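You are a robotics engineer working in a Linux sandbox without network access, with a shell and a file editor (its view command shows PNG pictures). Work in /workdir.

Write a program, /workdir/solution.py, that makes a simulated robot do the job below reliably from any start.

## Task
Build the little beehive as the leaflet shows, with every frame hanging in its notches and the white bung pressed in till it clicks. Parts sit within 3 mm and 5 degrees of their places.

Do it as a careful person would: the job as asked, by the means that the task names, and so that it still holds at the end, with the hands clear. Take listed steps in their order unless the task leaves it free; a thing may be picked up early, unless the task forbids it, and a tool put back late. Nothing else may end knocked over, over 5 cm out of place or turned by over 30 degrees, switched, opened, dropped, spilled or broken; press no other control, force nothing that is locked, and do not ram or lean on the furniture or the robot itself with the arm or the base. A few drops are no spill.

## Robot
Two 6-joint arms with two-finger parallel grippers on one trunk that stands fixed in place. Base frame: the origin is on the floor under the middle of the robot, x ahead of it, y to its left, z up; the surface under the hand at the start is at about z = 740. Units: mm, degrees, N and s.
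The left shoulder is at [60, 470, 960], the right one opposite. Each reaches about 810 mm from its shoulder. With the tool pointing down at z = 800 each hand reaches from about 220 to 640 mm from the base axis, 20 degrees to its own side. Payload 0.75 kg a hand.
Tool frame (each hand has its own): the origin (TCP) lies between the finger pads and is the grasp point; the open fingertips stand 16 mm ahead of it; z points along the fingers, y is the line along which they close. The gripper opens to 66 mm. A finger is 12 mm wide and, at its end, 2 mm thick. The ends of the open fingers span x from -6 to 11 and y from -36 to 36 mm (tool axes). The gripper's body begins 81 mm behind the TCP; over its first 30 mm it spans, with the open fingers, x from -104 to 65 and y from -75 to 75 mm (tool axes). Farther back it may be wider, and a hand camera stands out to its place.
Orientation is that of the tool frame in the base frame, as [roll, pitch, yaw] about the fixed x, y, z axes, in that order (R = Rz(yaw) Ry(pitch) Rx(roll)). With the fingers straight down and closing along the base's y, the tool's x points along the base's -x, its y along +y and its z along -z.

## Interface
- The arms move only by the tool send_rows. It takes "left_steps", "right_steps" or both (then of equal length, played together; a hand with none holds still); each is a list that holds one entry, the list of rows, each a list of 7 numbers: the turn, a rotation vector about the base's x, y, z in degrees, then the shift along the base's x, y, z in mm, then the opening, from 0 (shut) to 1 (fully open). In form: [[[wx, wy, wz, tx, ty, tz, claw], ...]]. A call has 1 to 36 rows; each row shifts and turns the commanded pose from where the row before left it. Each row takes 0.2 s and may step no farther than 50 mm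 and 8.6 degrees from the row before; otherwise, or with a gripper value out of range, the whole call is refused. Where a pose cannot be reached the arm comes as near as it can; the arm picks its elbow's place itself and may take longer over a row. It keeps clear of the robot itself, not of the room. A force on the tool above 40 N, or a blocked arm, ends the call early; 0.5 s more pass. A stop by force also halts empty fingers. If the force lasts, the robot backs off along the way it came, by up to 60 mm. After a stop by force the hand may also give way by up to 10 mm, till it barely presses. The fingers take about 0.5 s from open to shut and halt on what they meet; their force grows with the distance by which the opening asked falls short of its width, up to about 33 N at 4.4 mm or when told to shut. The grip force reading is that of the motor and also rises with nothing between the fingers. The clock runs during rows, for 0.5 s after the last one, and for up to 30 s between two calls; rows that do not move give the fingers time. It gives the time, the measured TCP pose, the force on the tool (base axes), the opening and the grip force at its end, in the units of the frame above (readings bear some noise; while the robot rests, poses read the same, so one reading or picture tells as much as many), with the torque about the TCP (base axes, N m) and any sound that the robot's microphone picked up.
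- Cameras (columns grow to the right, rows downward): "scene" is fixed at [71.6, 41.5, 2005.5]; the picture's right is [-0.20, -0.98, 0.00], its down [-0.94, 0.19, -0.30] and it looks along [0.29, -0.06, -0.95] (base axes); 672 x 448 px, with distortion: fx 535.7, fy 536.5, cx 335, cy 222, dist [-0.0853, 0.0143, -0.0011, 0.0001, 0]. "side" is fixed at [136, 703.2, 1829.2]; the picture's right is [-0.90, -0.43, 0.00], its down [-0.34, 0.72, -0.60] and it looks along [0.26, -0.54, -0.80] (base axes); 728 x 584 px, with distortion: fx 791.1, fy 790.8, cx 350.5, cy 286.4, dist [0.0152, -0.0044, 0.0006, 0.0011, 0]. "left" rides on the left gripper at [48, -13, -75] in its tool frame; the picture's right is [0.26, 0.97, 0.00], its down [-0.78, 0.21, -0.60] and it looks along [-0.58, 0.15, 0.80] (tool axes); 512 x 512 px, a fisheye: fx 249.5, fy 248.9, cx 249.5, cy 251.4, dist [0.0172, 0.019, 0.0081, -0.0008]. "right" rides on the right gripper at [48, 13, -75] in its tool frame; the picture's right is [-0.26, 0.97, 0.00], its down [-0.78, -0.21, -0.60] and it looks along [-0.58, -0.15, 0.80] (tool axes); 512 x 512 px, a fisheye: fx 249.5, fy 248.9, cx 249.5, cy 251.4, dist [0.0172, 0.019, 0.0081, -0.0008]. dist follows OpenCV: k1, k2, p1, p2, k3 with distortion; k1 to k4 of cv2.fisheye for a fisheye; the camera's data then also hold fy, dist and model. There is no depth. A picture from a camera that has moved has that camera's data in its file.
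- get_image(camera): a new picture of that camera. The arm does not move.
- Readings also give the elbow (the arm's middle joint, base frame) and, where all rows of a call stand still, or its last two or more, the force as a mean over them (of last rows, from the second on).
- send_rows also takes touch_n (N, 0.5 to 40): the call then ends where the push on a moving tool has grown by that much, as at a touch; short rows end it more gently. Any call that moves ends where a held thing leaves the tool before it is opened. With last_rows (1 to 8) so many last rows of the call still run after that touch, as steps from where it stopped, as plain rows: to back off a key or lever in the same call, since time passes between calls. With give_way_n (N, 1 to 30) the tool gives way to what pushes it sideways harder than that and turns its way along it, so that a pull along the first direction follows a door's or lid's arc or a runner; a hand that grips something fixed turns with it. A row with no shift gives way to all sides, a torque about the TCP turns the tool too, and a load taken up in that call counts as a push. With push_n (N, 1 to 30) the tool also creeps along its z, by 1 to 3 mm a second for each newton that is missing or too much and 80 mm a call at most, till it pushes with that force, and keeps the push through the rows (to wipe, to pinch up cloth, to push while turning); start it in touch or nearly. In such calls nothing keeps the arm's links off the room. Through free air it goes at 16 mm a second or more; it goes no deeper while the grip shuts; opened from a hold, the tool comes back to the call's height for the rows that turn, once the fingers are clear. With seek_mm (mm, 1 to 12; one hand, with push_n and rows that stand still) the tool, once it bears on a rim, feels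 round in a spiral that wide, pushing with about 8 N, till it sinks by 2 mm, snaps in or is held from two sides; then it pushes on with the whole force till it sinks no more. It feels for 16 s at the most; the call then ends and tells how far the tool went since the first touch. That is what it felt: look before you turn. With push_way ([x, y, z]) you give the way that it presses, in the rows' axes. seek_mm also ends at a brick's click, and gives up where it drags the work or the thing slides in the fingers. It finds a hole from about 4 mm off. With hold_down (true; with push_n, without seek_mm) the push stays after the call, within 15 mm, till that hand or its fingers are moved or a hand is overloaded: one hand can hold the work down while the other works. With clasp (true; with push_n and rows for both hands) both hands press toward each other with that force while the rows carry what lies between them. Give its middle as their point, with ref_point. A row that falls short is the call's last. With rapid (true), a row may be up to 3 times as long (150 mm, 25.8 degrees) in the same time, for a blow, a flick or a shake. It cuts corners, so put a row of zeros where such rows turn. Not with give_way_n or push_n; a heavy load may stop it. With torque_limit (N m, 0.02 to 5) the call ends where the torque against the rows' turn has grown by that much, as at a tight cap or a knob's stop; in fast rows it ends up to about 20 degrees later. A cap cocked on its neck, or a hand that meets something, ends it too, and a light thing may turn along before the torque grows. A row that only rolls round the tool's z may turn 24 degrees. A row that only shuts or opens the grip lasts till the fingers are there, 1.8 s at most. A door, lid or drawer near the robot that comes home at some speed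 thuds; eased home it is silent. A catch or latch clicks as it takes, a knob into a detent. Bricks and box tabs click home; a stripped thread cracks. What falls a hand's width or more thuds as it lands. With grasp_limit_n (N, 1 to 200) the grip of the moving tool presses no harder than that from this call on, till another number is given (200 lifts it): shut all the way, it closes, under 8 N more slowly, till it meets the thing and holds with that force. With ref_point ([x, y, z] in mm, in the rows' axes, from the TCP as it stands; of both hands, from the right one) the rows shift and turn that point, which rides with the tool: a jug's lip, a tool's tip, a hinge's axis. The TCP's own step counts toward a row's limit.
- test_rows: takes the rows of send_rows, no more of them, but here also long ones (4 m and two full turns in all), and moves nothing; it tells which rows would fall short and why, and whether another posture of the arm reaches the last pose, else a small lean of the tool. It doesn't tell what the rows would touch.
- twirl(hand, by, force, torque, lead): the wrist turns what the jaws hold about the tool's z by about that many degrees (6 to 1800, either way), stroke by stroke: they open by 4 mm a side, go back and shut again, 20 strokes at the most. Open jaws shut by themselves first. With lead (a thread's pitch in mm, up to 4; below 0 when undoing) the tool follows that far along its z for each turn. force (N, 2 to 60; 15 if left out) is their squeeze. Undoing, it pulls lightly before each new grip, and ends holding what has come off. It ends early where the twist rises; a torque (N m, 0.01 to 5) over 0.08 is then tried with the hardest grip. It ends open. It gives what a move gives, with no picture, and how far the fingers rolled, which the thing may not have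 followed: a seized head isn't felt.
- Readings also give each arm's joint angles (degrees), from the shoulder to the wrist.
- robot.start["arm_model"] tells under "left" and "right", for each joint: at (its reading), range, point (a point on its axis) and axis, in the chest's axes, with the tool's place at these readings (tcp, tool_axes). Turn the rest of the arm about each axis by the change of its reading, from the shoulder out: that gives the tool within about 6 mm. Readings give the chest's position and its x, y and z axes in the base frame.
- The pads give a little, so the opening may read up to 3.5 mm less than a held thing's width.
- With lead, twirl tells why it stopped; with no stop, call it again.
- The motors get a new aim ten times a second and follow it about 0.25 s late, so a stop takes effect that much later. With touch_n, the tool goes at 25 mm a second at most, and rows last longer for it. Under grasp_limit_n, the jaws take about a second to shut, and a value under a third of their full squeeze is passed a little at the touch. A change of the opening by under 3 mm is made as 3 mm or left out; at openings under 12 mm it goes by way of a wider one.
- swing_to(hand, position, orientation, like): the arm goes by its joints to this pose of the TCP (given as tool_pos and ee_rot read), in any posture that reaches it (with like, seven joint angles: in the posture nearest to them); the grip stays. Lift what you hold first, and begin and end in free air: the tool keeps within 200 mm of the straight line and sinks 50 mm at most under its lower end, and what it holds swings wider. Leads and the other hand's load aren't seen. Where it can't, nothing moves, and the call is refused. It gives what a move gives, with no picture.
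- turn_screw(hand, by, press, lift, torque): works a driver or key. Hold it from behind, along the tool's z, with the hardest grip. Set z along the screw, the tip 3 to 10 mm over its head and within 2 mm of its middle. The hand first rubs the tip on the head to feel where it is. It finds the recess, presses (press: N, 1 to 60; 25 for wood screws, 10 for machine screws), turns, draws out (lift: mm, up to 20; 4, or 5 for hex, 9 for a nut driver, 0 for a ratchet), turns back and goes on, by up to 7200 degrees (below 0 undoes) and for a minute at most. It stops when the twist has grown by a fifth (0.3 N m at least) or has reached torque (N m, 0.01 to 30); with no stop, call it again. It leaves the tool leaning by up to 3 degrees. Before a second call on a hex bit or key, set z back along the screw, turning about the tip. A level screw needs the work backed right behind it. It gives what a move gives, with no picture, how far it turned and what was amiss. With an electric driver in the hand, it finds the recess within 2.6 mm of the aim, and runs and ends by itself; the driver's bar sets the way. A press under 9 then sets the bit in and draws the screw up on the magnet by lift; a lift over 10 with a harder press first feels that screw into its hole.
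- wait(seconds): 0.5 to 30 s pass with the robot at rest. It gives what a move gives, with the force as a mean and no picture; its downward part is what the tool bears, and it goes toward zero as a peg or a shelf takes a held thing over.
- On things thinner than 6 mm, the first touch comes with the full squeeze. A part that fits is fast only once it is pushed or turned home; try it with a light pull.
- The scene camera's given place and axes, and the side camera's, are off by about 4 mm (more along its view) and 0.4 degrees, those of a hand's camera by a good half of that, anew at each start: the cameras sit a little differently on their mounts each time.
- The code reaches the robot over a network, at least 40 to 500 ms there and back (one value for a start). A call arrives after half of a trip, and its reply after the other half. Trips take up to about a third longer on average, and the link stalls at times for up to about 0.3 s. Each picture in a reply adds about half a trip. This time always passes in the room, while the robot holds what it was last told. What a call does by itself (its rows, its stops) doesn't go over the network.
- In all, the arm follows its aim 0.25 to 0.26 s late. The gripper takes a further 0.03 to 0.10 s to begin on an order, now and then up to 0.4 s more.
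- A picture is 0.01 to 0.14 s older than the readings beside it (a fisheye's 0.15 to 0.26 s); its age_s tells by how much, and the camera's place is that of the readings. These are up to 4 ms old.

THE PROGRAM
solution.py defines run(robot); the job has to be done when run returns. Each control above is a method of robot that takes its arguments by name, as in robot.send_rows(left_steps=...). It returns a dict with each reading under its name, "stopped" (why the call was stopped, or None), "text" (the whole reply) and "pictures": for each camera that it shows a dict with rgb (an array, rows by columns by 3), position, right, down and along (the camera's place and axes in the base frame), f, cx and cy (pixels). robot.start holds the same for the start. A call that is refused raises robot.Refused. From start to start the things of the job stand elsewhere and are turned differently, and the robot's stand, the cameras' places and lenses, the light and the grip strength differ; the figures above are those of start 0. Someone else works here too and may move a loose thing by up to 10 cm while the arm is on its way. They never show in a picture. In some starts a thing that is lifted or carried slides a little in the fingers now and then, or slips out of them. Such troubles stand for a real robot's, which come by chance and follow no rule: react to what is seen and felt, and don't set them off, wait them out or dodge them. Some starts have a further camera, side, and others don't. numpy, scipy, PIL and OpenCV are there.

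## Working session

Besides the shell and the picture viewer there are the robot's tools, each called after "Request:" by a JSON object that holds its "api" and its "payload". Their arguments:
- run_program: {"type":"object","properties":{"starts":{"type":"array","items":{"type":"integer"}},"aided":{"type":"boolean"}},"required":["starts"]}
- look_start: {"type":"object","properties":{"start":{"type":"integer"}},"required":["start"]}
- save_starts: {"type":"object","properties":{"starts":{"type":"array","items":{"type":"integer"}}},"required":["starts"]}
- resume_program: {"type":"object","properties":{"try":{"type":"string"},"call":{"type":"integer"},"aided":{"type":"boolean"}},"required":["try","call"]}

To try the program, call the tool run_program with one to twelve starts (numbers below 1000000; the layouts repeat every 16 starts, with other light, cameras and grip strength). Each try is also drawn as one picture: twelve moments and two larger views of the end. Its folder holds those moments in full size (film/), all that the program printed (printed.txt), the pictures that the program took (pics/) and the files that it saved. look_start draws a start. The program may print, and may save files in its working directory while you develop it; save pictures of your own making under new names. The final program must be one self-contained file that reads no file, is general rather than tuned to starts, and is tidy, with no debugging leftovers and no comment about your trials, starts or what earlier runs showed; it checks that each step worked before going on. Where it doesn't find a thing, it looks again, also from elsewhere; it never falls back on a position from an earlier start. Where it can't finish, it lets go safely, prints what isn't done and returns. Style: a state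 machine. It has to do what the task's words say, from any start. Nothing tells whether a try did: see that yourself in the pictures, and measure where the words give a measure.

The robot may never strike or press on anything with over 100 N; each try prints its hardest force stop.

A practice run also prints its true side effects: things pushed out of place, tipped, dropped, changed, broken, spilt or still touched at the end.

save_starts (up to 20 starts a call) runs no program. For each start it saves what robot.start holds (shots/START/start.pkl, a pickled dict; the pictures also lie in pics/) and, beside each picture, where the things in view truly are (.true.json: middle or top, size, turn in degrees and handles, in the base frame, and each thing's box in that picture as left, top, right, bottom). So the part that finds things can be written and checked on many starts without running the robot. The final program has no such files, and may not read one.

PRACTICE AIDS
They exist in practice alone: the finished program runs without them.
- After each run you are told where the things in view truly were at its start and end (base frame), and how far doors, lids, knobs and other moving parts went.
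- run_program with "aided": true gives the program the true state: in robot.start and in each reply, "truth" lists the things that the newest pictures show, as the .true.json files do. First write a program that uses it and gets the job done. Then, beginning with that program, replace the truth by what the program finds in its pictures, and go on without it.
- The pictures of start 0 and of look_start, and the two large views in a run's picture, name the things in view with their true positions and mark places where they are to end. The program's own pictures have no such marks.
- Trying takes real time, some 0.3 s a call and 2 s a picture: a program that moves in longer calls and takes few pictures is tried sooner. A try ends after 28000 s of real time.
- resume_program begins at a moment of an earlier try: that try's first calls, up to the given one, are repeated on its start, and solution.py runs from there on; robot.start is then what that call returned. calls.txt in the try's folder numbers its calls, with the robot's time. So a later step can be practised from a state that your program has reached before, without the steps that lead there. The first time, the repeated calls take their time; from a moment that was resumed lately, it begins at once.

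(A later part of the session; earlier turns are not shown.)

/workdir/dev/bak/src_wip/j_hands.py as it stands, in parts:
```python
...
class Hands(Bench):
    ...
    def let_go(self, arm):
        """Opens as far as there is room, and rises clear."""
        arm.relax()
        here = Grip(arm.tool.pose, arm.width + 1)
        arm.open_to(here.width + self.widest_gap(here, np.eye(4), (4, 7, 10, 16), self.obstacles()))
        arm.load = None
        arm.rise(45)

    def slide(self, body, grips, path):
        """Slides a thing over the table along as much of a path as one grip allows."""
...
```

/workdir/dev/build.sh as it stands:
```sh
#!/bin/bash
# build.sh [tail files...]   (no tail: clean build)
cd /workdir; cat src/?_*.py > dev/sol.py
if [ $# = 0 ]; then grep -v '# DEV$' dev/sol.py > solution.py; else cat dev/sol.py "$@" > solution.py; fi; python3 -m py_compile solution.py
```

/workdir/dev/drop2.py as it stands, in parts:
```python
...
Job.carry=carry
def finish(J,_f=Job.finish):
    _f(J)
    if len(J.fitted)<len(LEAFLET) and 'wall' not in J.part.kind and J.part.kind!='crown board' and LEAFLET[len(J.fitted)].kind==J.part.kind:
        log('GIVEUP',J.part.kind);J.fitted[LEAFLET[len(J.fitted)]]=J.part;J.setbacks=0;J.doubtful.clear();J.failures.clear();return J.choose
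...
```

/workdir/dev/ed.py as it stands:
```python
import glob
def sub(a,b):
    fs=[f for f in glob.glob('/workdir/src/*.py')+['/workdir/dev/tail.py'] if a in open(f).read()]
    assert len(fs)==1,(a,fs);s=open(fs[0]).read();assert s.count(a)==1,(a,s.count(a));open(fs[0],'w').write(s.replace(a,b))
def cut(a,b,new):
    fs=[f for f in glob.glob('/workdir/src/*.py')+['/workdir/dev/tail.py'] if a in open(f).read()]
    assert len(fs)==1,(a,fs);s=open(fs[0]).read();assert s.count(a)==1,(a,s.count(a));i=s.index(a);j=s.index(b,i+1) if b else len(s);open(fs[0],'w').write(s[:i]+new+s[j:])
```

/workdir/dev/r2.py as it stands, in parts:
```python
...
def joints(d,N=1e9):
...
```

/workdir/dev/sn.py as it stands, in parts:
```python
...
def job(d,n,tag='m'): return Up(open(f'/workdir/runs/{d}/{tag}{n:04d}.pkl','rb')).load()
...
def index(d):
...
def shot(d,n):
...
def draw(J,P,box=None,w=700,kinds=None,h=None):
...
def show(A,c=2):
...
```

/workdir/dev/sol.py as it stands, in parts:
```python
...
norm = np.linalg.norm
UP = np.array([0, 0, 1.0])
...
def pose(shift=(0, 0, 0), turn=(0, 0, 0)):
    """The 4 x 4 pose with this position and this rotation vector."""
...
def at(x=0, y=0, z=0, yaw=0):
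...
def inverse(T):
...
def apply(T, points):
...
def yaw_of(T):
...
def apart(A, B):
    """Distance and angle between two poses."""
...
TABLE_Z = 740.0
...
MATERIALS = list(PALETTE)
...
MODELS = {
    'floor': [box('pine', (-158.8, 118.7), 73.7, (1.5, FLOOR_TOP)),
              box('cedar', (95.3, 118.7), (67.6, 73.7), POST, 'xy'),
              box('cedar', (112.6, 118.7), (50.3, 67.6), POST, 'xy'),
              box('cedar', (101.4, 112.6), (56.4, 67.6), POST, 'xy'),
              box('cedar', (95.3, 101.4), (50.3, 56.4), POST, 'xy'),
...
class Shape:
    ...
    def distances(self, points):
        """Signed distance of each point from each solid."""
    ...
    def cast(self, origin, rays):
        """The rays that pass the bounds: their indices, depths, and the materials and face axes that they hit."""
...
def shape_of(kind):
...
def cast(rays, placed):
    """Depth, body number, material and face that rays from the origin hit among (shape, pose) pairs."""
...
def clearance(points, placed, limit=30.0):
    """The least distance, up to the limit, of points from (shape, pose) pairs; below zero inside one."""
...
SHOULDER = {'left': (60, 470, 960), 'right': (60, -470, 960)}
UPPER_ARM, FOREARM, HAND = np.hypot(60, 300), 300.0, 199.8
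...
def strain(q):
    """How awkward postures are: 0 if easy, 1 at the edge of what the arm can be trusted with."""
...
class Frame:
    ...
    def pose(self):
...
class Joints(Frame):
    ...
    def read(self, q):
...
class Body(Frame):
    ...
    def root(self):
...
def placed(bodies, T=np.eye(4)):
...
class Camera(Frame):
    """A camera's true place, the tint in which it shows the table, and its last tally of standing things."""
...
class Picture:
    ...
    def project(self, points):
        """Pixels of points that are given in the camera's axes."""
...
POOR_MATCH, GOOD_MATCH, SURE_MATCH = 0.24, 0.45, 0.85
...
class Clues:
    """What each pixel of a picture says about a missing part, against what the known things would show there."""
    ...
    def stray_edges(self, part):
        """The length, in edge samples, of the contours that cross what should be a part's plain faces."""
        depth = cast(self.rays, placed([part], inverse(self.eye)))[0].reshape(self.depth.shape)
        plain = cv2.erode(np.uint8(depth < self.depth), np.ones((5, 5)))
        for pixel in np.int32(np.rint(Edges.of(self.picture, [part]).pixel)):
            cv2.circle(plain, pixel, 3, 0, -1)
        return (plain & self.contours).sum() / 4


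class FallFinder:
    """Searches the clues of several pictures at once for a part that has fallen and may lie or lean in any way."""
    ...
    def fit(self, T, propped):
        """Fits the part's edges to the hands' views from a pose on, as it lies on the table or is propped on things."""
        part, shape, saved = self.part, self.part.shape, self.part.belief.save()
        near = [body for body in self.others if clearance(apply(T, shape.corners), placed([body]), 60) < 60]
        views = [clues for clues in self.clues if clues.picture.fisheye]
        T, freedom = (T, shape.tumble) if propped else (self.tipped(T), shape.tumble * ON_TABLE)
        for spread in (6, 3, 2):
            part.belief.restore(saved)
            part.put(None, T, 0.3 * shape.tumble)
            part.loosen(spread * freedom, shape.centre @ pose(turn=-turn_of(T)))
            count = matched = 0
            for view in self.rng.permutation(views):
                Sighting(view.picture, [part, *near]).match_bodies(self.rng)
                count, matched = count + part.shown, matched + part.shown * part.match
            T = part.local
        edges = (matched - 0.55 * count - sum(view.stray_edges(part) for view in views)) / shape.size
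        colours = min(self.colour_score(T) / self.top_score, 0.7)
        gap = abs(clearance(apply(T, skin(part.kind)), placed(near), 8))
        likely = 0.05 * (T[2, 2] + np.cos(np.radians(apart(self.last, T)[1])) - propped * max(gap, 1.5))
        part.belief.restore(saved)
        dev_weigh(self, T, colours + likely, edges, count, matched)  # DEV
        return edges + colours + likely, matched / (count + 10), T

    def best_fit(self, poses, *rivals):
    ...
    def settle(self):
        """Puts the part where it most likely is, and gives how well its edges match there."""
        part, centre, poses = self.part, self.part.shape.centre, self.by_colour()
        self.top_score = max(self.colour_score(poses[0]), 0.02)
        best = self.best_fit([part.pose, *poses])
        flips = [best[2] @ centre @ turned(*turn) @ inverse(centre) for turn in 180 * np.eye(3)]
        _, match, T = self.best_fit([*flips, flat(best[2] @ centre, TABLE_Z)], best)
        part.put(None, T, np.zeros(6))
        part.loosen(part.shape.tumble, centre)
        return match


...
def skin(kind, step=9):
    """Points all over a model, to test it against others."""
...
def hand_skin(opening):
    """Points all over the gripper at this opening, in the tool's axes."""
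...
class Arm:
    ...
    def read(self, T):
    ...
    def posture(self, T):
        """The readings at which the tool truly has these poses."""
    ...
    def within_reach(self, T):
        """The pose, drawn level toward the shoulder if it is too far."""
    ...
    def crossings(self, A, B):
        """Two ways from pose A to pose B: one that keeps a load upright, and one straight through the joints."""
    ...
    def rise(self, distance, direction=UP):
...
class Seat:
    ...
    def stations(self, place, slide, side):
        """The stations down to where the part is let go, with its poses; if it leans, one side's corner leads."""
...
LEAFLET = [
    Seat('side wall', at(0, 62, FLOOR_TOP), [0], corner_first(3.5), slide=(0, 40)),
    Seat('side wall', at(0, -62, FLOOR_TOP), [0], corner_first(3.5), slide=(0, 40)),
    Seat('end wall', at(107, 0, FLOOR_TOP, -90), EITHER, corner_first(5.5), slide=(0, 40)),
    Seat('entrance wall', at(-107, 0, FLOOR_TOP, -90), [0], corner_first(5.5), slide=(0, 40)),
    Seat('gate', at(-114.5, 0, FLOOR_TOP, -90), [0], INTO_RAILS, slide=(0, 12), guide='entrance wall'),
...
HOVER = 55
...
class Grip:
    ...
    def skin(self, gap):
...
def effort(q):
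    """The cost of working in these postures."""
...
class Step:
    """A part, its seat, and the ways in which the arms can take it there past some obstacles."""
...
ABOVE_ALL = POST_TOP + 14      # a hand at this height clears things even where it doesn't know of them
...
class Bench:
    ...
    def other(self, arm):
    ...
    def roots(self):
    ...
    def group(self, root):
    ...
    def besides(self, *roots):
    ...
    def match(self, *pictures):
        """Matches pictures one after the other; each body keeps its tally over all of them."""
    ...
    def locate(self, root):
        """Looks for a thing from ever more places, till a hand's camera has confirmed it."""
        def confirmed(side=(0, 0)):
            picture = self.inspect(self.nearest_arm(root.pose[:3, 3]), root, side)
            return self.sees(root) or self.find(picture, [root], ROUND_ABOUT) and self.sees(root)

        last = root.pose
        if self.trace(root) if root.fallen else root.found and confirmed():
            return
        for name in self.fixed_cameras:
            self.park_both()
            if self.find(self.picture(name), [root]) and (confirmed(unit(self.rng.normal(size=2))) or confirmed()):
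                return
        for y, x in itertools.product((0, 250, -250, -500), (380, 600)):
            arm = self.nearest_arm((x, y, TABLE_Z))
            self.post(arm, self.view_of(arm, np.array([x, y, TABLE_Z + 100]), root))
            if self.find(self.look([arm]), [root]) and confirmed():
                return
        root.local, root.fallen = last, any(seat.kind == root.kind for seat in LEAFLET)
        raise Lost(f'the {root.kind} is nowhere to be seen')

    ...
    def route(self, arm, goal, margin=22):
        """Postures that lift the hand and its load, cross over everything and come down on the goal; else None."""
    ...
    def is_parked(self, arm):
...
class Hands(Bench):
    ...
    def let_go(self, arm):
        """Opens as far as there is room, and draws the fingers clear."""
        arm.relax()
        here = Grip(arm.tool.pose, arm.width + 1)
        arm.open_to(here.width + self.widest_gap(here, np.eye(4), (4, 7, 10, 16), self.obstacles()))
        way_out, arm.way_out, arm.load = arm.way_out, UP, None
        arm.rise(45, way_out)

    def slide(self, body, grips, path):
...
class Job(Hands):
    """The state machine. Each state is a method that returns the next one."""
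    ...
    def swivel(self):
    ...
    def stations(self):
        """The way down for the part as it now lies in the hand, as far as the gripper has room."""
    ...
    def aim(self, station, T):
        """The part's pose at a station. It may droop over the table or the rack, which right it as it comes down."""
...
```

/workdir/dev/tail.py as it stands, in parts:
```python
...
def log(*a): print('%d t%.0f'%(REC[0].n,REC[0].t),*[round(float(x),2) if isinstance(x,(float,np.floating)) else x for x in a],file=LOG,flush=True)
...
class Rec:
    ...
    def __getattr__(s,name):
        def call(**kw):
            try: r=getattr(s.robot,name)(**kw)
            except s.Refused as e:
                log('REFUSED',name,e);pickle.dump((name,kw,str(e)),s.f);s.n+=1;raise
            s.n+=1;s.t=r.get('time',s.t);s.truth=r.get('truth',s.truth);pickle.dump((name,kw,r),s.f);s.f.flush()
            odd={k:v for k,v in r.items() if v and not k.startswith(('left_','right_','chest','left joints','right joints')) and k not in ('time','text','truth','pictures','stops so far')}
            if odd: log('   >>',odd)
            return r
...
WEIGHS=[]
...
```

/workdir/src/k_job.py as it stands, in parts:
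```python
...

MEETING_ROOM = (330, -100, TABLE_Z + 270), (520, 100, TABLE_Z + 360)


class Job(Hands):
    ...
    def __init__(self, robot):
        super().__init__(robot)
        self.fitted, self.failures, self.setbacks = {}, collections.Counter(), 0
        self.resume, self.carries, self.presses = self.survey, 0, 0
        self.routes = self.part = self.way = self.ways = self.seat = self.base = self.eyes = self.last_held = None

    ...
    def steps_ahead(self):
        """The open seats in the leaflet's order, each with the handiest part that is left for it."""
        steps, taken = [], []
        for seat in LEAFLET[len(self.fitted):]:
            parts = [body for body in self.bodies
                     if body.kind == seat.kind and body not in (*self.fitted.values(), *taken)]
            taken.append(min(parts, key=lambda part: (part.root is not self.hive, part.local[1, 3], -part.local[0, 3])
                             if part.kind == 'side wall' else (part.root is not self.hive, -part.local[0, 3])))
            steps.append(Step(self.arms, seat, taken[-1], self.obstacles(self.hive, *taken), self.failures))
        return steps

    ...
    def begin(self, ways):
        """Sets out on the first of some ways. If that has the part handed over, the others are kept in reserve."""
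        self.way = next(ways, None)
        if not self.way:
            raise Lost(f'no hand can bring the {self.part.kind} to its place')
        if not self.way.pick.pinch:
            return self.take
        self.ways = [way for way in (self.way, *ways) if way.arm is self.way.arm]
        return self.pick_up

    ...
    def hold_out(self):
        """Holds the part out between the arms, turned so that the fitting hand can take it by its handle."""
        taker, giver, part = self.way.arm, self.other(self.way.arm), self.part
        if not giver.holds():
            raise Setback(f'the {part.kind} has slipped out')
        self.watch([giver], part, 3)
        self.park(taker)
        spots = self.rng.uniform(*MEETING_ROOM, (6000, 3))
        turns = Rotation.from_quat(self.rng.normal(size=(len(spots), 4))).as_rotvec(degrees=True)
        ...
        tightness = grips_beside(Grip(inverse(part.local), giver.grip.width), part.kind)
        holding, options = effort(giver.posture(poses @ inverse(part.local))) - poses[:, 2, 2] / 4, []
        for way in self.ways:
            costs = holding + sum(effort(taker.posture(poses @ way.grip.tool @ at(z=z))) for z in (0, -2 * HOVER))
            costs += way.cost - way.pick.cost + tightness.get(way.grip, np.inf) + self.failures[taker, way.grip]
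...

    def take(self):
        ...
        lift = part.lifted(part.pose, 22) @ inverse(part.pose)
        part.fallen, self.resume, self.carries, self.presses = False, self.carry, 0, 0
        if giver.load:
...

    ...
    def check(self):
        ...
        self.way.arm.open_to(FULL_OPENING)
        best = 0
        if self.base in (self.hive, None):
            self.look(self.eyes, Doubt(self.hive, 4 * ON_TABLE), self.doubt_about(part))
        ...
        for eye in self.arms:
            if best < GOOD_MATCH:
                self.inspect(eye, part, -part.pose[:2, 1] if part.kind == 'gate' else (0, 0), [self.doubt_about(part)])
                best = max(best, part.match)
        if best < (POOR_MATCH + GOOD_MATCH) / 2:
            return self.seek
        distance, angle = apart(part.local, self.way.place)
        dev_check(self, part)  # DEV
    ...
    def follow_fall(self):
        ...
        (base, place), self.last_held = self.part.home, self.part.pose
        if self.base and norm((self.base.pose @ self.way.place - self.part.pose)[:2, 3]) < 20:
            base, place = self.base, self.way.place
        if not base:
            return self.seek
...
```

```bash
cd /workdir/runs; sed -n '/^322 /,/^346 /p' 046_start9/log.txt | cut -c1-200 | sed 's/  */ /g'; echo; sed -n '/^747 /,/^757 /p' 046_start10/log.txt | cut -c1-200 | sed 's/  */ /g'; echo;  sed -n '/^352 /,/^410 /p' 046_start10/log.txt | cut -c1-250 | sed 's/  */ /g'; sed -n '/^430 /,/^593 /p' 046_start10/log.txt | grep -v look | cut -c1-200 | sed 's/  */ /g'|head -50; grep -n "get_image" 046_start10/calls.txt | sed -n '/^35[0-9]:/,/^41[0-9]:/p' | cut -c1-60 | tr '\n' ' '
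```

```text
322 t542 DROP gate 9
322 t542 TROUBLE let go on purpose
322 t542 == recover gate 
326 t548 == follow_fall gate 
326 t548 == check gate 
329 t553 look left.8 lea.6 rac.9 sid.7 ent1.0 cra.8 fra.9 fra.9 fra.9 fra.8 exc1.0 fee.8 flo.7 blo.9 gat.5
329 t553 CHECK gate [-0.7 0.8 2.2 -0.7 -0.5 -0.1] T-B [ -7.7 23.6 -14.5] tilt 30
329 t553 == choose gate 
330 t553 look scene.7 lea1.0 roo.5 rac.8 sid.9 sid.8 end.7 ent.7 cra.9 fra.8 fra.8 fra.7 fra.7 exc1.0 cro.9 fee.7 flo.7 blo.8 gat.3 bun1.0
330 t553 plan 2 [488.1 36.8 -99.6] 
330 t553 == take gate left grip [ -0.0 -13.9 56.9] tilt 30 lean 0 slide 0.0 cost 0.1
332 t559 look left.7 lea.3 rac.9 sid.6 sid.2 ent1.0 cra.9 fra1.0 fra.6 exc1.0 fee.9 flo.7 blo.9 gat.1
338 t570 look left.8 lea.4 rac.8 sid.5 cra.8 exc1.0 fee.8 flo.8 blo.9 gat.5
338 t570 TROUBLE the gate has moved
338 t570 == recover gate 
341 t575 == choose gate 
342 t575 look scene.8 lea1.0 roo.5 rac.8 sid.9 sid.8 end.7 ent.7 cra.9 fra.8 fra.8 fra.7 fra.6 exc.9 cro.9 fee.8 flo.7 blo.8 bun1.0
342 t575 plan 2 [488.0 36.8 -99.5] 
342 t575 == take gate left grip [ -0.0 -17.6 54.2] tilt 20 lean 0 slide 0.0 cost 0.4
344 t584 look left.7 sid.4 cra.9 exc1.0 fee.9 flo.6 blo.9 gat.1 bun.9
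346 t588 >> {'left hand out of reach, approached as far as the arm can': "row 6 (row 6: the arm would meet the robot's body; short by 5.0 mm and 1.0 degrees)"}

747 t1586 >> {'hardest press of base, trunk or arm so far': '35 N'}
747 t1586 DROP excluder 14
747 t1586 TROUBLE let go on purpose
747 t1586 == recover excluder 
748 t1588 >> {'hardest press of base, trunk or arm so far': '35 N'}
749 t1589 >> {'hardest press of base, trunk or arm so far': '35 N'}
750 t1590 >> {'hardest press of base, trunk or arm so far': '35 N'}
751 t1593 >> {'hardest press of base, trunk or arm so far': '35 N'}
751 t1593 == follow_fall excluder 
751 t1593 == check excluder 
752 t1595 >> {'hardest press of base, trunk or arm so far': '35 N'}
753 t1602 >> {'hardest press of base, trunk or arm so far': '35 N'}
754 t1602 look left.7 lea1.0 roo.6 rac.8 sid.7 sid.8 end.4 ent.4 cra.9 fra.6 fra.6 fra1.0 exc.1 fee.7 flo.7 blo.4 gat.3
755 t1612 >> {'hardest press of base, trunk or arm so far': '35 N'}
756 t1612 look right.7 lea.6 rac.8 sid.9 ent1.0 cra.7 fra.7 fra.7 fra.6 fra.5 exc.5 flo.8 blo.7
756 t1612 CHECK excluder [-59.2 4.3 -0.1 0.2 -0.4 -0.2] T-B [242.9 224.0 -11.7] tilt 84
756 t1612 == choose excluder 
757 t1612 look scene.7 lea.7 roo.4 rac.8 sid.7 sid.7 end.6 ent.6 cra.9 fra.6 fra.7 fra.7 fra.6 exc.4 cro.9 fee.4 flo.7 gat.8 bun.9

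352 t720 look scene.7 lea.7 roo.4 rac.8 sid.9 sid.8 end.8 cra.8 fra.8 fra.8 fra.7 fra.5 exc.9 cro.9 fee.5 flo.6 blo.9 gat.6 bun1.0
352 t720 plan 3 [ 482.7 41.2 -109.0] 
352 t720 == pick_up gate 
355 t736 look right.8 lea.1 rac.8 sid.7 sid.8 ent1.0 cra.7 fra.7 exc.9 flo.8 blo.9 gat.9
362 t750 look right.7 rac.9 sid.7 cra.3 flo.6 blo.9 gat.8
365 t753 look right.7 sid.5 sid.9 cra.7 fra.8 fra.7 fra.5 fra.5 exc.5 flo.7 blo.8 gat.8
367 t756 look right.7 sid.5 sid.9 cra.6 fra.8 fra.7 fra.6 fra.6 exc.8 flo.6 blo.9 gat.8
369 t758 look right.8 sid.5 sid.9 cra.6 fra.9 fra.9 fra.8 fra.7 exc.8 flo.7 blo.9 gat.7
370 t762 == hold_out gate 
371 t762 look right.8 lea.4 sid.7 sid.9 cra.7 fra.8 fra.6 fra.9 fra.4 exc.9 flo.6 blo.9 gat.9
377 t784 look left.7 right.4 roo.5 end.9 cra.2 fra.5 fra.4 fra.4 fra.2 exc.7 cro.9 fee.7 flo.8 blo.1 gat.8
377 t784 == take gate left grip [ -0.0 -13.9 56.9] tilt 30 lean 0 slide 0.0 cost 1.9
379 t788 look left.7 roo.6 cro.9 fee.9 flo1.0 gat.9
388 t806 look left.8 roo.8 cro.9 gat.6
397 t823 >> {'stopped': 'stopped in row 10 (right hand): the arm was blocked (hand on something outside); the commanded pose is now the measured one', 'hardest press of base, trunk or arm so far': '35 N', 'stopped in row 10 (right hand)': 'the arm
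397 t823 TROUBLE the right arm stopped: stopped in row 10 (right hand): the arm was blocked (hand on something outside); the commanded pose is now the measured one
397 t823 == recover gate 
398 t824 >> {'hardest press of base, trunk or arm so far': '35 N'}
399 t826 >> {'hardest press of base, trunk or arm so far': '35 N'}
400 t827 >> {'hardest press of base, trunk or arm so far': '35 N'}
401 t829 >> {'hardest press of base, trunk or arm so far': '35 N'}
402 t831 >> {'hardest press of base, trunk or arm so far': '35 N'}
403 t832 >> {'hardest press of base, trunk or arm so far': '35 N'}
403 t832 == carry gate 
404 t832 look left.7 roo.8 cro.6 fee.6 flo.8 gat.7
405 t836 >> {'stopped': 'stopped in row 9 (left hand): the held thing left the tool; the commanded pose is now the measured one', 'heard': 'thud', 'hardest press of base, trunk or arm so far': '35 N', 'stopped in row 9 (left hand)': 'the held thin
405 t836 TROUBLE the left arm stopped: stopped in row 9 (left hand): the held thing left the tool; the commanded pose is now the measured one
405 t836 == recover gate 
406 t838 >> {'hardest press of base, trunk or arm so far': '35 N'}
407 t839 >> {'hardest press of base, trunk or arm so far': '35 N'}
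408 t840 >> {'hardest press of base, trunk or arm so far': '35 N'}
409 t843 >> {'hardest press of base, trunk or arm so far': '35 N'}
410 t844 >> {'hardest press of base, trunk or arm so far': '35 N'}
430 t926 TRACE gate 0.78 [317.5 -9.3 751.1] z [-0.5 0.9 -0.0] yaw 31 tilt 90 [([312.0, -20.0, 751.0], 31.0, 90)]
430 t926 == choose gate 
431 t926 plan 8 [ 482.2 40.2 -108.4] gat->(542,-50,-18) fee->(482,50,-108)
431 t926 == slide_hive gate 
432 t958 >> {'hardest press of base, trunk or arm so far': '35 N'}
433 t963 >> {'hardest press of base, trunk or arm so far': '35 N'}
435 t966 >> {'hardest press of base, trunk or arm so far': '35 N'}
436 t968 >> {'hardest press of base, trunk or arm so far': '35 N'}
437 t970 >> {'hardest press of base, trunk or arm so far': '35 N'}
438 t972 >> {'hardest press of base, trunk or arm so far': '35 N'}
439 t975 >> {'hardest press of base, trunk or arm so far': '35 N'}
440 t977 >> {'hardest press of base, trunk or arm so far': '35 N'}
441 t979 >> {'hardest press of base, trunk or arm so far': '35 N'}
442 t981 >> {'hardest press of base, trunk or arm so far': '35 N'}
444 t984 >> {'hardest press of base, trunk or arm so far': '35 N'}
445 t986 >> {'hardest press of base, trunk or arm so far': '35 N'}
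446 t988 >> {'hardest press of base, trunk or arm so far': '35 N'}
447 t990 >> {'hardest press of base, trunk or arm so far': '35 N'}
448 t991 >> {'hardest press of base, trunk or arm so far': '35 N'}
449 t993 >> {'hardest press of base, trunk or arm so far': '35 N'}
450 t999 >> {'hardest press of base, trunk or arm so far': '35 N'}
451 t999 slide miss [ -1.0 -10.7 -1.5] grip [ -0.0 14.8 -11.8 -0.2 0.7 2.1] w 23.6 F [-3.8 -3.0 -0.6] agree 0.74
452 t1000 >> {'hardest press of base, trunk or arm so far': '35 N'}
453 t1002 >> {'hardest press of base, trunk or arm so far': '35 N'}
454 t1004 >> {'hardest press of base, trunk or arm so far': '35 N'}
455 t1006 >> {'hardest press of base, trunk or arm so far': '35 N'}
456 t1006 == choose gate 
457 t1006 plan 8 [523.6 19.4 -79.5] gat->(554,-31,-12) fee->(484,49,-110)
457 t1006 == slide_hive gate 
458 t1017 >> {'hardest press of base, trunk or arm so far': '35 N'}
459 t1023 >> {'hardest press of base, trunk or arm so far': '35 N'}
461 t1026 >> {'hardest press of base, trunk or arm so far': '35 N'}
462 t1028 >> {'hardest press of base, trunk or arm so far': '35 N'}
463 t1030 >> {'hardest press of base, trunk or arm so far': '35 N'}
464 t1032 >> {'hardest press of base, trunk or arm so far': '35 N'}
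465 t1035 >> {'hardest press of base, trunk or arm so far': '35 N'}
466 t1037 >> {'hardest press of base, trunk or arm so far': '35 N'}
468 t1039 >> {'hardest press of base, trunk or arm so far': '35 N'}
469 t1040 >> {'hardest press of base, trunk or arm so far': '35 N'}
470 t1045 >> {'hardest press of base, trunk or arm so far': '35 N'}
471 t1045 slide miss [-25.2 -20.5 -13.9] grip [ 5.4 1.1 -2.7 0.8 0.5 13.1] w 25.9 F [ 8.9 -3.7 3.0] agree 0.68
472 t1052 >> {'hardest press of base, trunk or arm so far': '35 N'}
473 t1052 slide miss [-39.1 -34.7 -18.6] grip [11.3 7.7 -2.6 -0.5 0.5 32.0] w 27.6 F [-9.7 12.7 -0.2] agree 0.74
474 t1055 >> {'hardest press of base, trunk or arm so far': '35 N'}
475 t1056 >> {'hardest press of base, trunk or arm so far': '35 N'}
476 t1059 >> {'hardest press of base, trunk or arm so far': '35 N'}
477 t1061 >> {'hardest press of base, trunk or arm so far': '35 N'}
478 t1061 == choose gate 
479 t1061 plan 8 [507.7 -51.7 -30.6] gat->(528,-42,-16) fee->(488,48,-113)
479 t1061 == slide_hive gate 
351:351 720.0 s get_image 352:352 720.5 s get_image 355:355 736.0 s get_image 362:362 749.9 s get_image 365:365 753.0 s get_image 367:367 755.8 s get_image 369:369 758.8 s get_image 371:371 762.1 s get_image 376:376 784.1 s get_image 377:377 784.6 s get_image 379:379 788.2 s get_image 388:388 806.0 s get_image 404:404 832.8 s get_image 417:417 861.2 s get_image 
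```

```bash
cd /workdir/dev; export OMP_NUM_THREADS=1 OPENBLAS_NUM_THREADS=1
python3 - <<'E'
from ed import *
sub("""            if odd: log('   >>',odd)""","""            if odd and odd!=s.__dict__.get('odd'): log('   >>',odd)
            s.odd=odd""")
E
./build.sh dev/tail.py
cat > t.py <<'E'
from sn import *
d='046_start10'
for n in range(388,399):
    k,kw,r=call(d,n)
    if k!='get_image': print(n,k,list(kw)[0],len(list(kw.values())[0][0]),[(np.int32(r[h+'_tool_pos']),np.int32(r[h+'_joint angles']),r[h+'_gripper_width'],np.int32(r[h+'_contact_force'])) for h in('left','right') if h in list(kw)[0] or n==397])
A=[]
for n in (362,371,376,377,379,388):
    J,P=shot(d,n);A.append(draw(J,P,(0,0,512,512),w=450))
show(A,3)
E
python3 t.py | sed 's/array(//g;s/, dtype=int32)//g;s/  */ /g'
```

```text
389 send_rows left_steps 6 [([ 329, 63, 1064], [ 38, 14, 0, 85, 52, 73, -132], 37.6, [-2, 1, 0])]
390 send_rows left_steps 6 [([ 329, 62, 1064], [ 38, 14, 0, 85, 52, 73, -132], 37.6, [-7, 5, -3])]
391 send_rows left_steps 6 [([ 329, 61, 1063], [ 38, 14, 0, 85, 52, 73, -131], 37.6, [-2, 3, -1])]
392 send_rows left_steps 6 [([ 329, 62, 1063], [ 38, 14, 0, 85, 52, 73, -131], 37.6, [-4, 1, -1])]
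393 send_rows left_steps 1 [([ 329, 62, 1063], [ 38, 14, 0, 85, 52, 73, -131], 37.6, [0, 0, 0])]
394 send_rows left_steps 3 [([ 329, 62, 1063], [ 38, 14, 0, 85, 52, 73, -131], 22.8, [-1, 0, 0])]
395 send_rows right_steps 1 [([294, 42, 990], [ 49, 49, 0, 88, 129, 98, 52], 2.9, [ 1, 2, -1])]
396 send_rows right_steps 3 [([294, 42, 990], [ 49, 49, 0, 88, 129, 98, 52], 19.8, [-1, 0, 0])]
397 send_rows right_steps 10 [([ 322, 56, 1066], [ 39, 14, 0, 85, 53, 73, -132], 22.8, [1, 0, 0]), ([287, 21, 994], [ 48, 49, 0, 90, 126, 103, 50], 19.9, [0, 0, 0])]
398 send_rows left_steps 3 [([ 322, 56, 1066], [ 39, 14, 0, 85, 53, 73, -132], 22.8, [0, 0, 0])]
```

View /workdir/dev/a.png

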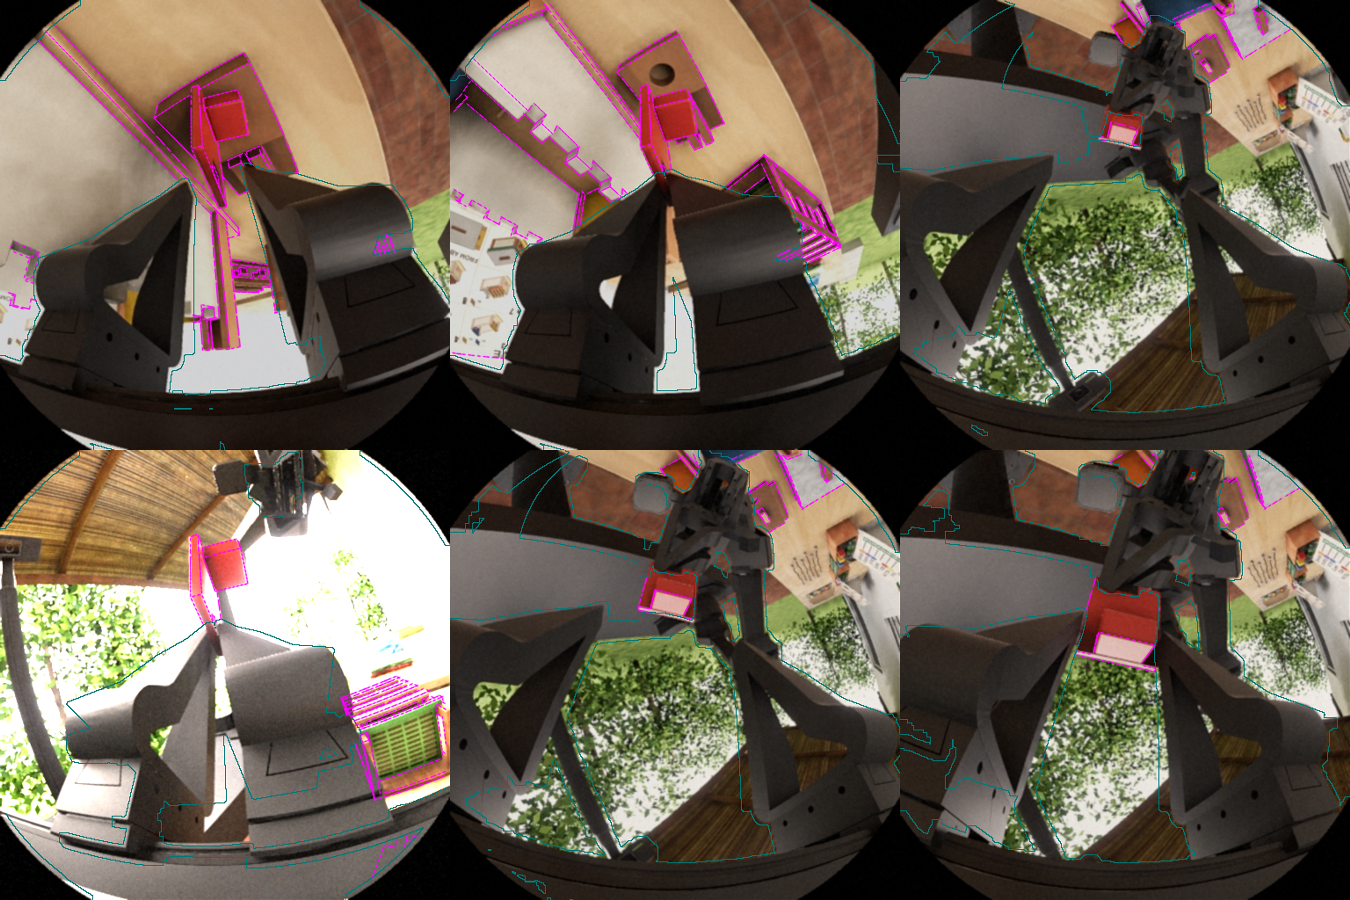

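```bash
cd /workdir/dev; export OMP_NUM_THREADS=1 OPENBLAS_NUM_THREADS=1
cat > t.py <<'E'
from sn import *
d='046_start10'
for n in (396,397):
    k,kw,r=call(d,n)
    T=pose(r['right_tool_pos'],Rotation.from_euler('xyz',r['right_ee_rot'],degrees=True).as_rotvec(degrees=True))
    print(T[:3,:3].T*10,'wrist',apply(T,(0,0,-200)),'elbow',r['right_elbow'],'low',apply(T,hand_skin(20))[:,2].min(),np.sum(kw['right_steps'][0],0))
print(r['text'][:700])
J=job(d,388);print([(b.kind,np.int32(b.pose[:3,3])) for b in J.roots()])
E
python3 t.py | sed 's/array(//g;s/, dtype=int32)//g;s/  */ /g'
```

```text
[[ 4.4 -3.6 8.2]
 [ 8.3 5.1 -2.2]
 [-3.4 7.8 5.3]] wrist [ 362.7 -112.7 885.5] elbow [233.2, -266.0, 1108.1] low 817.8916466348642 [0.0 0.0 0.0 0.0 0.0 0.0 0.9]
[[ 4.3 -3.9 8.1]
 [ 8.1 5.6 -1.6]
 [-3.9 7.3 5.6]] wrist [ 365.4 -124.5 882.5] elbow [236.1, -270.0, 1110.1] low 819.2394971815588 [ -0.6 0.5 0.0 14.3 -35.1 -31.6 3.0]
time: 822.6
left_tool_pos: [322.7, 56.7, 1066.5]
left_ee_rot: [138.5, 35.2, 7.7]
left_contact_force: [1.2, -0.4, 0.7]
left_wrist_torque: [0.13, -0.1, 0.04]
left_gripper_width: 22.8
left_gripper_force: 32.8
left_joint angles: [39.3, 14.0, 0.0, 85.2, 53.2, 73.3, -132.1]
left_elbow: [161.1, 386.8, 1236.9]
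right_tool_pos: [287.1, 21.5, 994.5]
right_ee_rot: [-16.3, -54.3, -42.0]
right_contact_force: [-0.1, -0.3, 0.7]
right_wrist_torque: [-0.03, 0.03, -0.09]
right_gripper_width: 19.9
right_gripper_force: 0.1
right_joint angles: [48.5, 49.3, 0.0, 90.2, 126.9, 103.8, 50.2]
right_elbow: [236.1, -270.0, 1110.1]
right joints allow a turn about the tool's z of: [120.0, -220.0]
the right wrist leant on s
[('leaflet', [753, 86, 742]), ('roof', [ 595, -311, 740]), ('rack', [599, 347, 739]), ('cradle', [381, 371, 740]), ('crown board', [ 409, -403, 739]), ('feeder', [ 370, -111, 739]), ('floor', [476, 22, 739]), ('block', [370, 96, 740]), ('bung', [ 406, -186, 739])]
```

```bash
cd /workdir/dev; export OMP_NUM_THREADS=1 OPENBLAS_NUM_THREADS=1
cat > e1.py <<'E'
from ed import *
sub('''        depth = cast(self.rays, placed([part], inverse(self.eye)))[0].reshape(self.depth.shape)
        plain = cv2.erode(np.uint8(depth < self.depth), np.ones((5, 5)))
''','''        depth, _, material, _ = np.reshape(cast(self.rays, placed([part], inverse(self.eye))), (4, *self.depth.shape))
        patterned = np.isin(material, [MATERIALS.index('green'), MATERIALS.index('wax')])
        plain = cv2.erode(np.uint8((depth < self.depth) & ~patterned), np.ones((5, 5)))
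''')
sub('''        gap = abs(clearance(apply(T, skin(part.kind)), placed(near), 8))
        likely = 0.05 * (T[2, 2] + np.cos(np.radians(apart(self.last, T)[1])) - propped * max(gap, 1.5))
''','''        gap = abs(clearance(apply(T, skin(part.kind)), placed(near), 8 * propped))
        likely = 0.05 * (T[2, 2] + np.cos(np.radians(apart(self.last, T)[1])) - max(gap, 1.5 * propped))
''')
sub('''        best = self.best_fit([part.pose, *poses])
''','''        stand, slot = part.home
        best = self.best_fit([part.pose, stand.pose @ slot if stand else slot, *poses])
''')
sub('''        way_out, arm.way_out, arm.load = arm.way_out, UP, None
        arm.rise(45, way_out)
''','''        arm.load = None
        arm.rise(45, arm.way_out)
        arm.way_out = UP
''')
sub('''MEETING_ROOM = (330, -100, TABLE_Z + 270), (520, 100, TABLE_Z + 360)
''','''MEETING_ROOM = (300, -100, TABLE_Z + 250), (520, 100, TABLE_Z + 480)


def effort_aloft(arm, tools):
    """The cost of a hand's being at these poses and drawing back from them, clear of all and on its own side."""
    poses = np.array([tools, tools @ at(z=-2 * HOVER)])
    least = (poses[..., :3, :3] @ shape_of('hand').corners.T + poses[..., :3, 3:]).min((0, 3))
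    aside = (tools @ at(z=-HAND))[:, 1, 3] * np.sign(SHOULDER[arm.side][1])
    clear = (least[:, 0] > shape_of('trunk').bounds[1, 0]) & (least[:, 2] > TABLE_Z + ABOVE_ALL) & (aside > 70)
    return np.where(clear, effort(arm.posture(poses)).max(0), np.inf)
''')
sub("holding, options = effort(giver.posture(poses @ inverse(part.local))) - poses[:, 2, 2] / 4, []","holding, options = effort_aloft(giver, poses @ inverse(part.local)) - poses[:, 2, 2] / 4, []")
sub("costs = holding + sum(effort(taker.posture(poses @ way.grip.tool @ at(z=z))) for z in (0, -2 * HOVER))","costs = holding + effort_aloft(taker, poses @ way.grip.tool)")
sub('''        best = 0
        if self.base in (self.hive, None):''','''        best, needed = 0, (GOOD_MATCH + (SURE_MATCH if part.fallen else POOR_MATCH)) / 2
        if self.base in (self.hive, None):''')
sub("            if best < GOOD_MATCH:\n","            if best < max(needed, GOOD_MATCH):\n")
sub('''        if best < (POOR_MATCH + GOOD_MATCH) / 2:
            return self.seek
''','''        part.fallen = best < needed
        if part.fallen:
            return self.seek
''')
sub('''        if self.base and norm((self.base.pose @ self.way.place - self.part.pose)[:2, 3]) < 20:
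            base, place = self.base, self.way.place
''','''        self.part.fallen = not self.base or norm((self.base.pose @ self.way.place - self.last_held)[:2, 3]) > 20
        if not self.part.fallen:
            base, place = self.base, self.way.place
''')
sub('''            steps.append(Step(self.arms, seat, taken[-1], self.obstacles(self.hive, *taken), self.failures))
''','''            on_hive = taken[-1].fallen and taken[-1].root is self.hive
            obstacles = self.obstacles(*taken) if on_hive else self.obstacles(self.hive, *taken)
            steps.append(Step(self.arms, seat, taken[-1], obstacles, self.failures))
''')
sub('''        self.way = next(ways, None)
        if not self.way:
''','''        self.way, self.takes, self.last_held = next(ways, None), self.takes + 1, self.part.pose
        if self.takes % 4 == 0:
            return self.seek
        if not self.way:
''')
sub('''"""Sets out on the first of some ways. If that has the part handed over, the others are kept in reserve."""''','''"""Sets out on the first of some ways. If that has the part handed over, the others are kept in reserve.
        A part that the fingers miss again and again may not stand as it seems to."""''')
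sub("self.resume, self.carries, self.presses = self.survey, 0, 0","self.resume, self.takes, self.carries, self.presses = self.survey, 0, 0, 0")
sub("part.fallen, self.resume, self.carries, self.presses = False, self.carry, 0, 0","part.fallen, self.resume, self.takes, self.carries, self.presses = False, self.carry, 0, 0, 0")
E
python3 e1.py; sed -i 's/last_held/last_seen/g' ../src/k_job.py; ./build.sh dev/tail.py
awk '/DROP frame/{f=1} f' ../runs/046_start9/log.txt | grep -v look | head -14 | cut -c1-200| sed 's/  */ /g'
cat > tr2.py <<'E'
"""replays traces offline: tr2.py run:from:to ..."""
from sn import *
import time,glob,multiprocessing as mp
def one(a):
    d,n0,n1=a.split(':');V=[]
    for n in range(int(n0),int(n1)+1):
        if os.path.exists(f'/workdir/runs/{d}/m{n:04d}.pkl'):
            J,P=shot(d,n)
            if not J.part.found: J.match(P);V.append((P,P.camera.pose))
    part=J.part;part.local=J.__dict__.get('last_held',J.__dict__.get('last_seen'));F=FallFinder(part,J.besides(part),np.random.default_rng(int(os.environ.get('S',0))))
    for P,T in V: P.camera=Camera(J.belief,None,T,(0,)*6);F.clues.append(Clues(P,F.others,J.table))
    V=[P for P,T in V if P.fisheye];del S.WEIGHS[:];t1=time.time();m=F.settle()
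    W=sorted(S.WEIGHS,key=lambda w:-w[1]-w[2]);U=[]
    for w in W:
        if all(part.shape.distances(apply(inverse(u[0])@w[0],part.shape.edge)).min(1).max()>3 for u in U): U.append(w)
    def f(T): return '%s z%s y%.0f t%.0f'%(np.round(apply(T,part.shape.bounds.mean(0))).astype(int),np.int32(T[:2,2]*10),yaw_of(T),np.degrees(np.arccos(T[2,2])))
    part.found=True;A=[]
    for P in V:
        p=P.project(apply(inverse(P.camera.pose)@part.pose,part.shape.bounds.mean(0)));r=part.shape.size*.65;A.append(draw(J,P,(*(p-r),*(p+r)),w=330))
    return ' '.join(map(str,[a,part.kind,'%.0fs m%.2f'%(time.time()-t1,m),' | '.join('c%.2f e%.2f %.2f/%.0f %s'%(c,e,mm/max(n,1),n,f(T)) for T,c,e,n,mm in U[:int(os.environ.get('N',2))])])),A
if __name__=='__main__':
    A=[]
    for s,a in mp.Pool(2).imap(one,sys.argv[1:]): print(s,flush=True);A+=a
    show(A,4)
E
python3 tr2.py 046_start3:446:465 046_start9:552:571
```

```text
1100 t2457 DROP frame 9
1100 t2457 TROUBLE let go on purpose
1100 t2457 == recover frame 
1104 t2463 == follow_fall frame 
1104 t2463 == check frame 
1110 t2478 == seek frame 
1117 t2502 TRACE frame 0 [352.4 312.1 852.5] z [0.7 0.1 0.7] yaw 95 tilt 45 [([352.0, 306.0, 853.0], -88.0, 38)]
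1120 t2512 TRACE frame 0.79 [353.9 310.2 853.6] z [0.6 0.0 0.8] yaw -87 tilt 38 [([352.0, 306.0, 853.0], -88.0, 38)]
1122 t2530 TRACE frame 0.77 [354.0 310.1 853.7] z [0.6 0.1 0.8] yaw -87 tilt 38 [([352.0, 306.0, 853.0], -88.0, 38)]
1122 t2530 == choose frame 
1123 t2530 plan 54 [ 420.9 -36.1 -128.6] 
1123 t2530 == take frame left grip [ -0.0 -41.9 4.6] tilt 60 lean 0 slide 4.0 cost 1.9
1136 t2589 == carry frame 
1137 t2589 TROUBLE the left hand finds no free way
046_start3:446:465 excluder 16s m0.72 c0.63 e0.33 0.74/278 [467  54 810] z[ 9 -3] y-111 t83 | c0.49 e0.09 0.61/239 [468  53 811] z[-9  3] y-112 t97
046_start9:552:571 excluder 18s m0.82 c0.57 e0.78 0.83/459 [491  49 853] z[ 7 -5] y-86 t110 | c0.65 e-0.00 0.55/381 [491  47 855] z[-7  5] y-85 t69
```

View /workdir/dev/a.png

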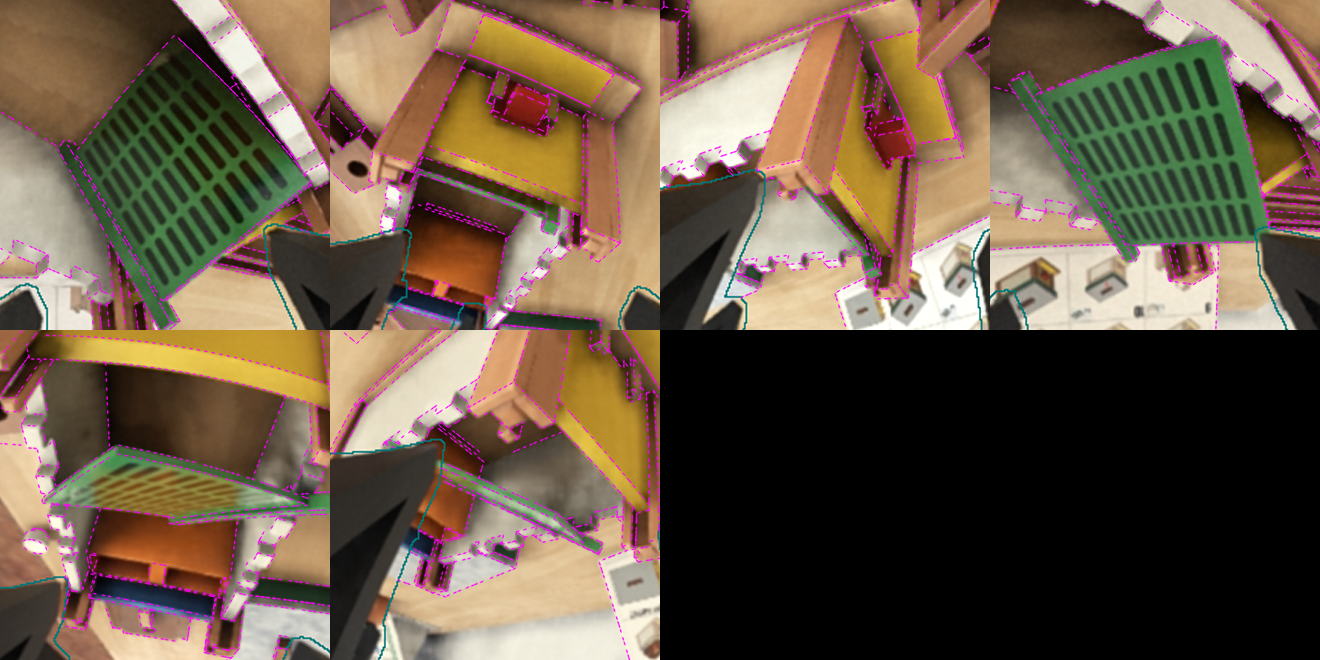

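```bash
cd /workdir/dev; export OMP_NUM_THREADS=1 OPENBLAS_NUM_THREADS=1
cat > t.py <<'E'
from sn import *
J=job('046_start9',1137,'recover');arm=J.way.arm;part=J.part
goal=arm.within_reach(at(z=10)@J.aim(*J.stations()[0])@inverse(part.local))
print(arm.joints.reading,arm.posture(goal),J.swivel())
for c in arm.crossings(at(z=90)@arm.tool.pose,at(z=50)@goal): print(len(c),strain(c).max(),abs(np.diff(c,axis=0)).max())
for z in (20,40,60,90,120): print(arm.posture(at(z=z)@arm.tool.pose),strain(arm.posture(at(z=z)@arm.tool.pose)),arm.posture(at(z=z)@goal),strain(arm.posture(at(z=z)@goal)))
print(apply(part.pose,part.shape.corners)[:,2].min())
E
python3 t.py | sed 's/array(//g;s/, dtype=int32)//g;s/  */ /g'
```

```text
[-39.0 -10.7 129.5 22.5 43.7 -52.6] [-65.7 21.7 98.7 86.6 20.4 -96.4] -0.27667493071255583
12 0.5841007960773723 8.763836012856409
12 0.5841007960773723 4.44197748642658
[-39.0 -12.5 127.1 21.2 47.8 -50.7] 0.0 [-65.7 20.0 97.2 78.5 21.0 -87.7] 0.6679170880773826
[-39.0 -14.1 124.4 20.2 51.8 -49.2] 0.0 [-65.7 18.4 95.5 70.9 22.0 -79.4] 0.61707790813388
[-39.0 -15.3 121.6 19.4 55.7 -47.8] 0.0 [-65.6 16.9 93.6 63.9 23.5 -71.8] 0.54645550265581
[-39.0 -16.6 116.9 18.4 61.5 -45.9] 0.0 [-65.6 15.2 90.1 55.0 26.4 -62.0] 0.4085864272647795
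[-39.0 -17.3 111.8 17.7 67.1 -44.3] 0.0 [-65.6 14.0 86.1 47.9 30.0 -53.9] 0.2393364101571534
801.2309097033195
```

```bash
cd /workdir/dev; export OMP_NUM_THREADS=1 OPENBLAS_NUM_THREADS=1
cat > t.py <<'E'
from sn import *
J=job('046_start9',1137,'recover');arm=J.way.arm;part=J.part
goal=arm.within_reach(at(z=10)@J.aim(*J.stations()[0])@inverse(part.local))
print(J.route(arm,goal,10) is not None,J.is_parked(J.other(arm)),[(b.kind,b.found,np.int32(b.pose[:3,3])) for b in J.bodies if b.kind in('excluder','gate','block')],[b.kind for b in J.group(J.other(arm).tool)])
c0=S.clearance;seen=collections.Counter()
def c(p,pl,lim=30):
    r=c0(p,pl,lim)
    if r<lim:
        for sh,T in pl:
            if c0(p,[(sh,T)],lim)<lim: seen[[k for k in MODELS if shape_of(k) is sh][0],round(lim)]+=1
    return r
S.clearance=c;J.route(arm,goal,10);print(seen)
E
python3 t.py | sed 's/array(//g;s/, dtype=int32)//g;s/  */ /g'
```

```text
False True [('excluder', True, [462, 0, 997]), ('block', True, [338, 79, 740]), ('gate', True, [343, 118, 745])] []
Counter({('excluder', 10): 19, ('cradle', 10): 4, ('frame', 10): 2, ('floor', 10): 1})
```

```bash
cd /workdir/dev; export OMP_NUM_THREADS=1 OPENBLAS_NUM_THREADS=1
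python3 - <<'E'
from ed import *
sub('''        root.local, root.fallen = last, any(seat.kind == root.kind for seat in LEAFLET)
''','''        is_part = any(seat.kind == root.kind for seat in LEAFLET)
        root.local, root.fallen, root.found = last, is_part, root.found and not is_part
''')
s=open('drop2.py').read();s=s[:s.index('def finish(')]+'''import builtins
def print(*a,**k):
    if k or a[0]!='Setback:': builtins.print(*a,**k)
''';open('drop2.py','w').write(s)
E
cat > rs <<'E'
#!/bin/bash
# rs run/tagNNNN [parts]
cat > /workdir/dev/resume.txt <<F
$1
def choose(s,_c=Job.choose,_n=len(J.fitted)+${2:-1}): return _c(s) if len(s.fitted)<_n else None
Job.choose=choose
J.__dict__.setdefault('takes',0);J.__dict__.setdefault('last_seen',None)
F
E
cat > ev <<'E'
#!/bin/bash
# ev run [from-pattern] : the events of a run
for r in /workdir/runs/$1*; do echo "## $(basename $r)"; grep -E "DROP|TRACE [a-z ]* 0\.|TROUBLE|pick_up|hold_out|set_aside|shove|CHECK|Trace|Error|hardest|== take" $r/log.txt | awk '/DROP|TROUBLE/{f=1} NR==1&&!/^[0-9][0-9]? /{f=1} f{print} /CHECK/{f=0}' | sed 's/the commanded pose is now the measured one//;s/  */ /g;s/\.0\b//g' | cut -c1-${2:-150}; done
E
chmod +x ev; ./build.sh dev/tail.py dev/drop2.py; ./rs 046_start3/recover0445
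```

```text
(no output)
```

Request:
{"api": "resume_program", "payload": {"try": "046_start3", "call": 445, "aided": true}}

```text
start 3: the program ran to its end; ended at 1484 s after 274 calls; force stops 6, the hardest at 40 N; side effects: none; picture: runs/047_start3/film.png
truly, at the start (base frame, mm): hive floor middle [489.0, -54.0, 809.0], turned -85.0 degrees; notched side wall middle [531.0, 281.0, 798.0], turned -90.0 degrees; notched side wall middle [583.0, 281.0, 798.0], turned -90.0 degrees; end wall middle [479.0, 213.0, 798.0], turned -90.0 degrees; entrance wall middle [475.0, 349.0, 798.0], turned -90.0 degrees; wax frame middle [331.0, 352.0, 808.0], turned -78.0 degrees; wax frame middle [341.0, 309.0, 808.0], turned -78.0 degrees; wax frame middle [350.0, 267.0, 808.0], turned -78.0 degrees; wax frame middle [360.0, 224.0, 808.0], turned -78.0 degrees; queen excluder middle [369.0, 181.0, 802.0], turned -78.0 degrees; candy feeder middle [325.0, -167.0, 782.0], turned 128.0 degrees; entrance gate middle [281.0, 57.0, 770.0], turned -68.0 degrees; crown board middle [312.0, -415.0, 751.0], turned -80.0 degrees; hive roof middle [512.0, -428.0, 768.0], turned 90.0 degrees; feed hole bung middle [298.0, -258.0, 750.0], turned -82.0 degrees; frame cradle middle [350.0, 267.0, 791.0], turned -78.0 degrees
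truly, at the end (base frame, mm): hive floor middle [467.0, 103.0, 820.0], turned -97.0 degrees; notched side wall middle [526.0, 75.0, 818.0], turned -97.0 degrees; notched side wall middle [403.0, 90.0, 806.0], turned -97.0 degrees; end wall middle [452.0, -23.0, 808.0], turned -7.0 degrees; entrance wall middle [478.0, 193.0, 817.0], turned 173.0 degrees; wax frame middle [320.0, 358.0, 808.0], turned -91.0 degrees; wax frame middle [319.0, 315.0, 808.0], turned -91.0 degrees; wax frame middle [319.0, 271.0, 808.0], turned -91.0 degrees; wax frame middle [314.0, 231.0, 808.0], turned -87.0 degrees; queen excluder middle [467.0, 113.0, 766.0], turned -169.0 degrees; candy feeder middle [455.0, 7.0, 801.0], turned 83.0 degrees; entrance gate middle [481.0, 207.0, 793.0], turned 173.0 degrees; crown board middle [312.0, -415.0, 751.0], turned -80.0 degrees; hive roof middle [512.0, -428.0, 768.0], turned 90.0 degrees; feed hole bung middle [298.0, -258.0, 750.0], turned -82.0 degrees
Not fitted: excluder, frame, frame, frame, frame, crown board, bung, roof
```

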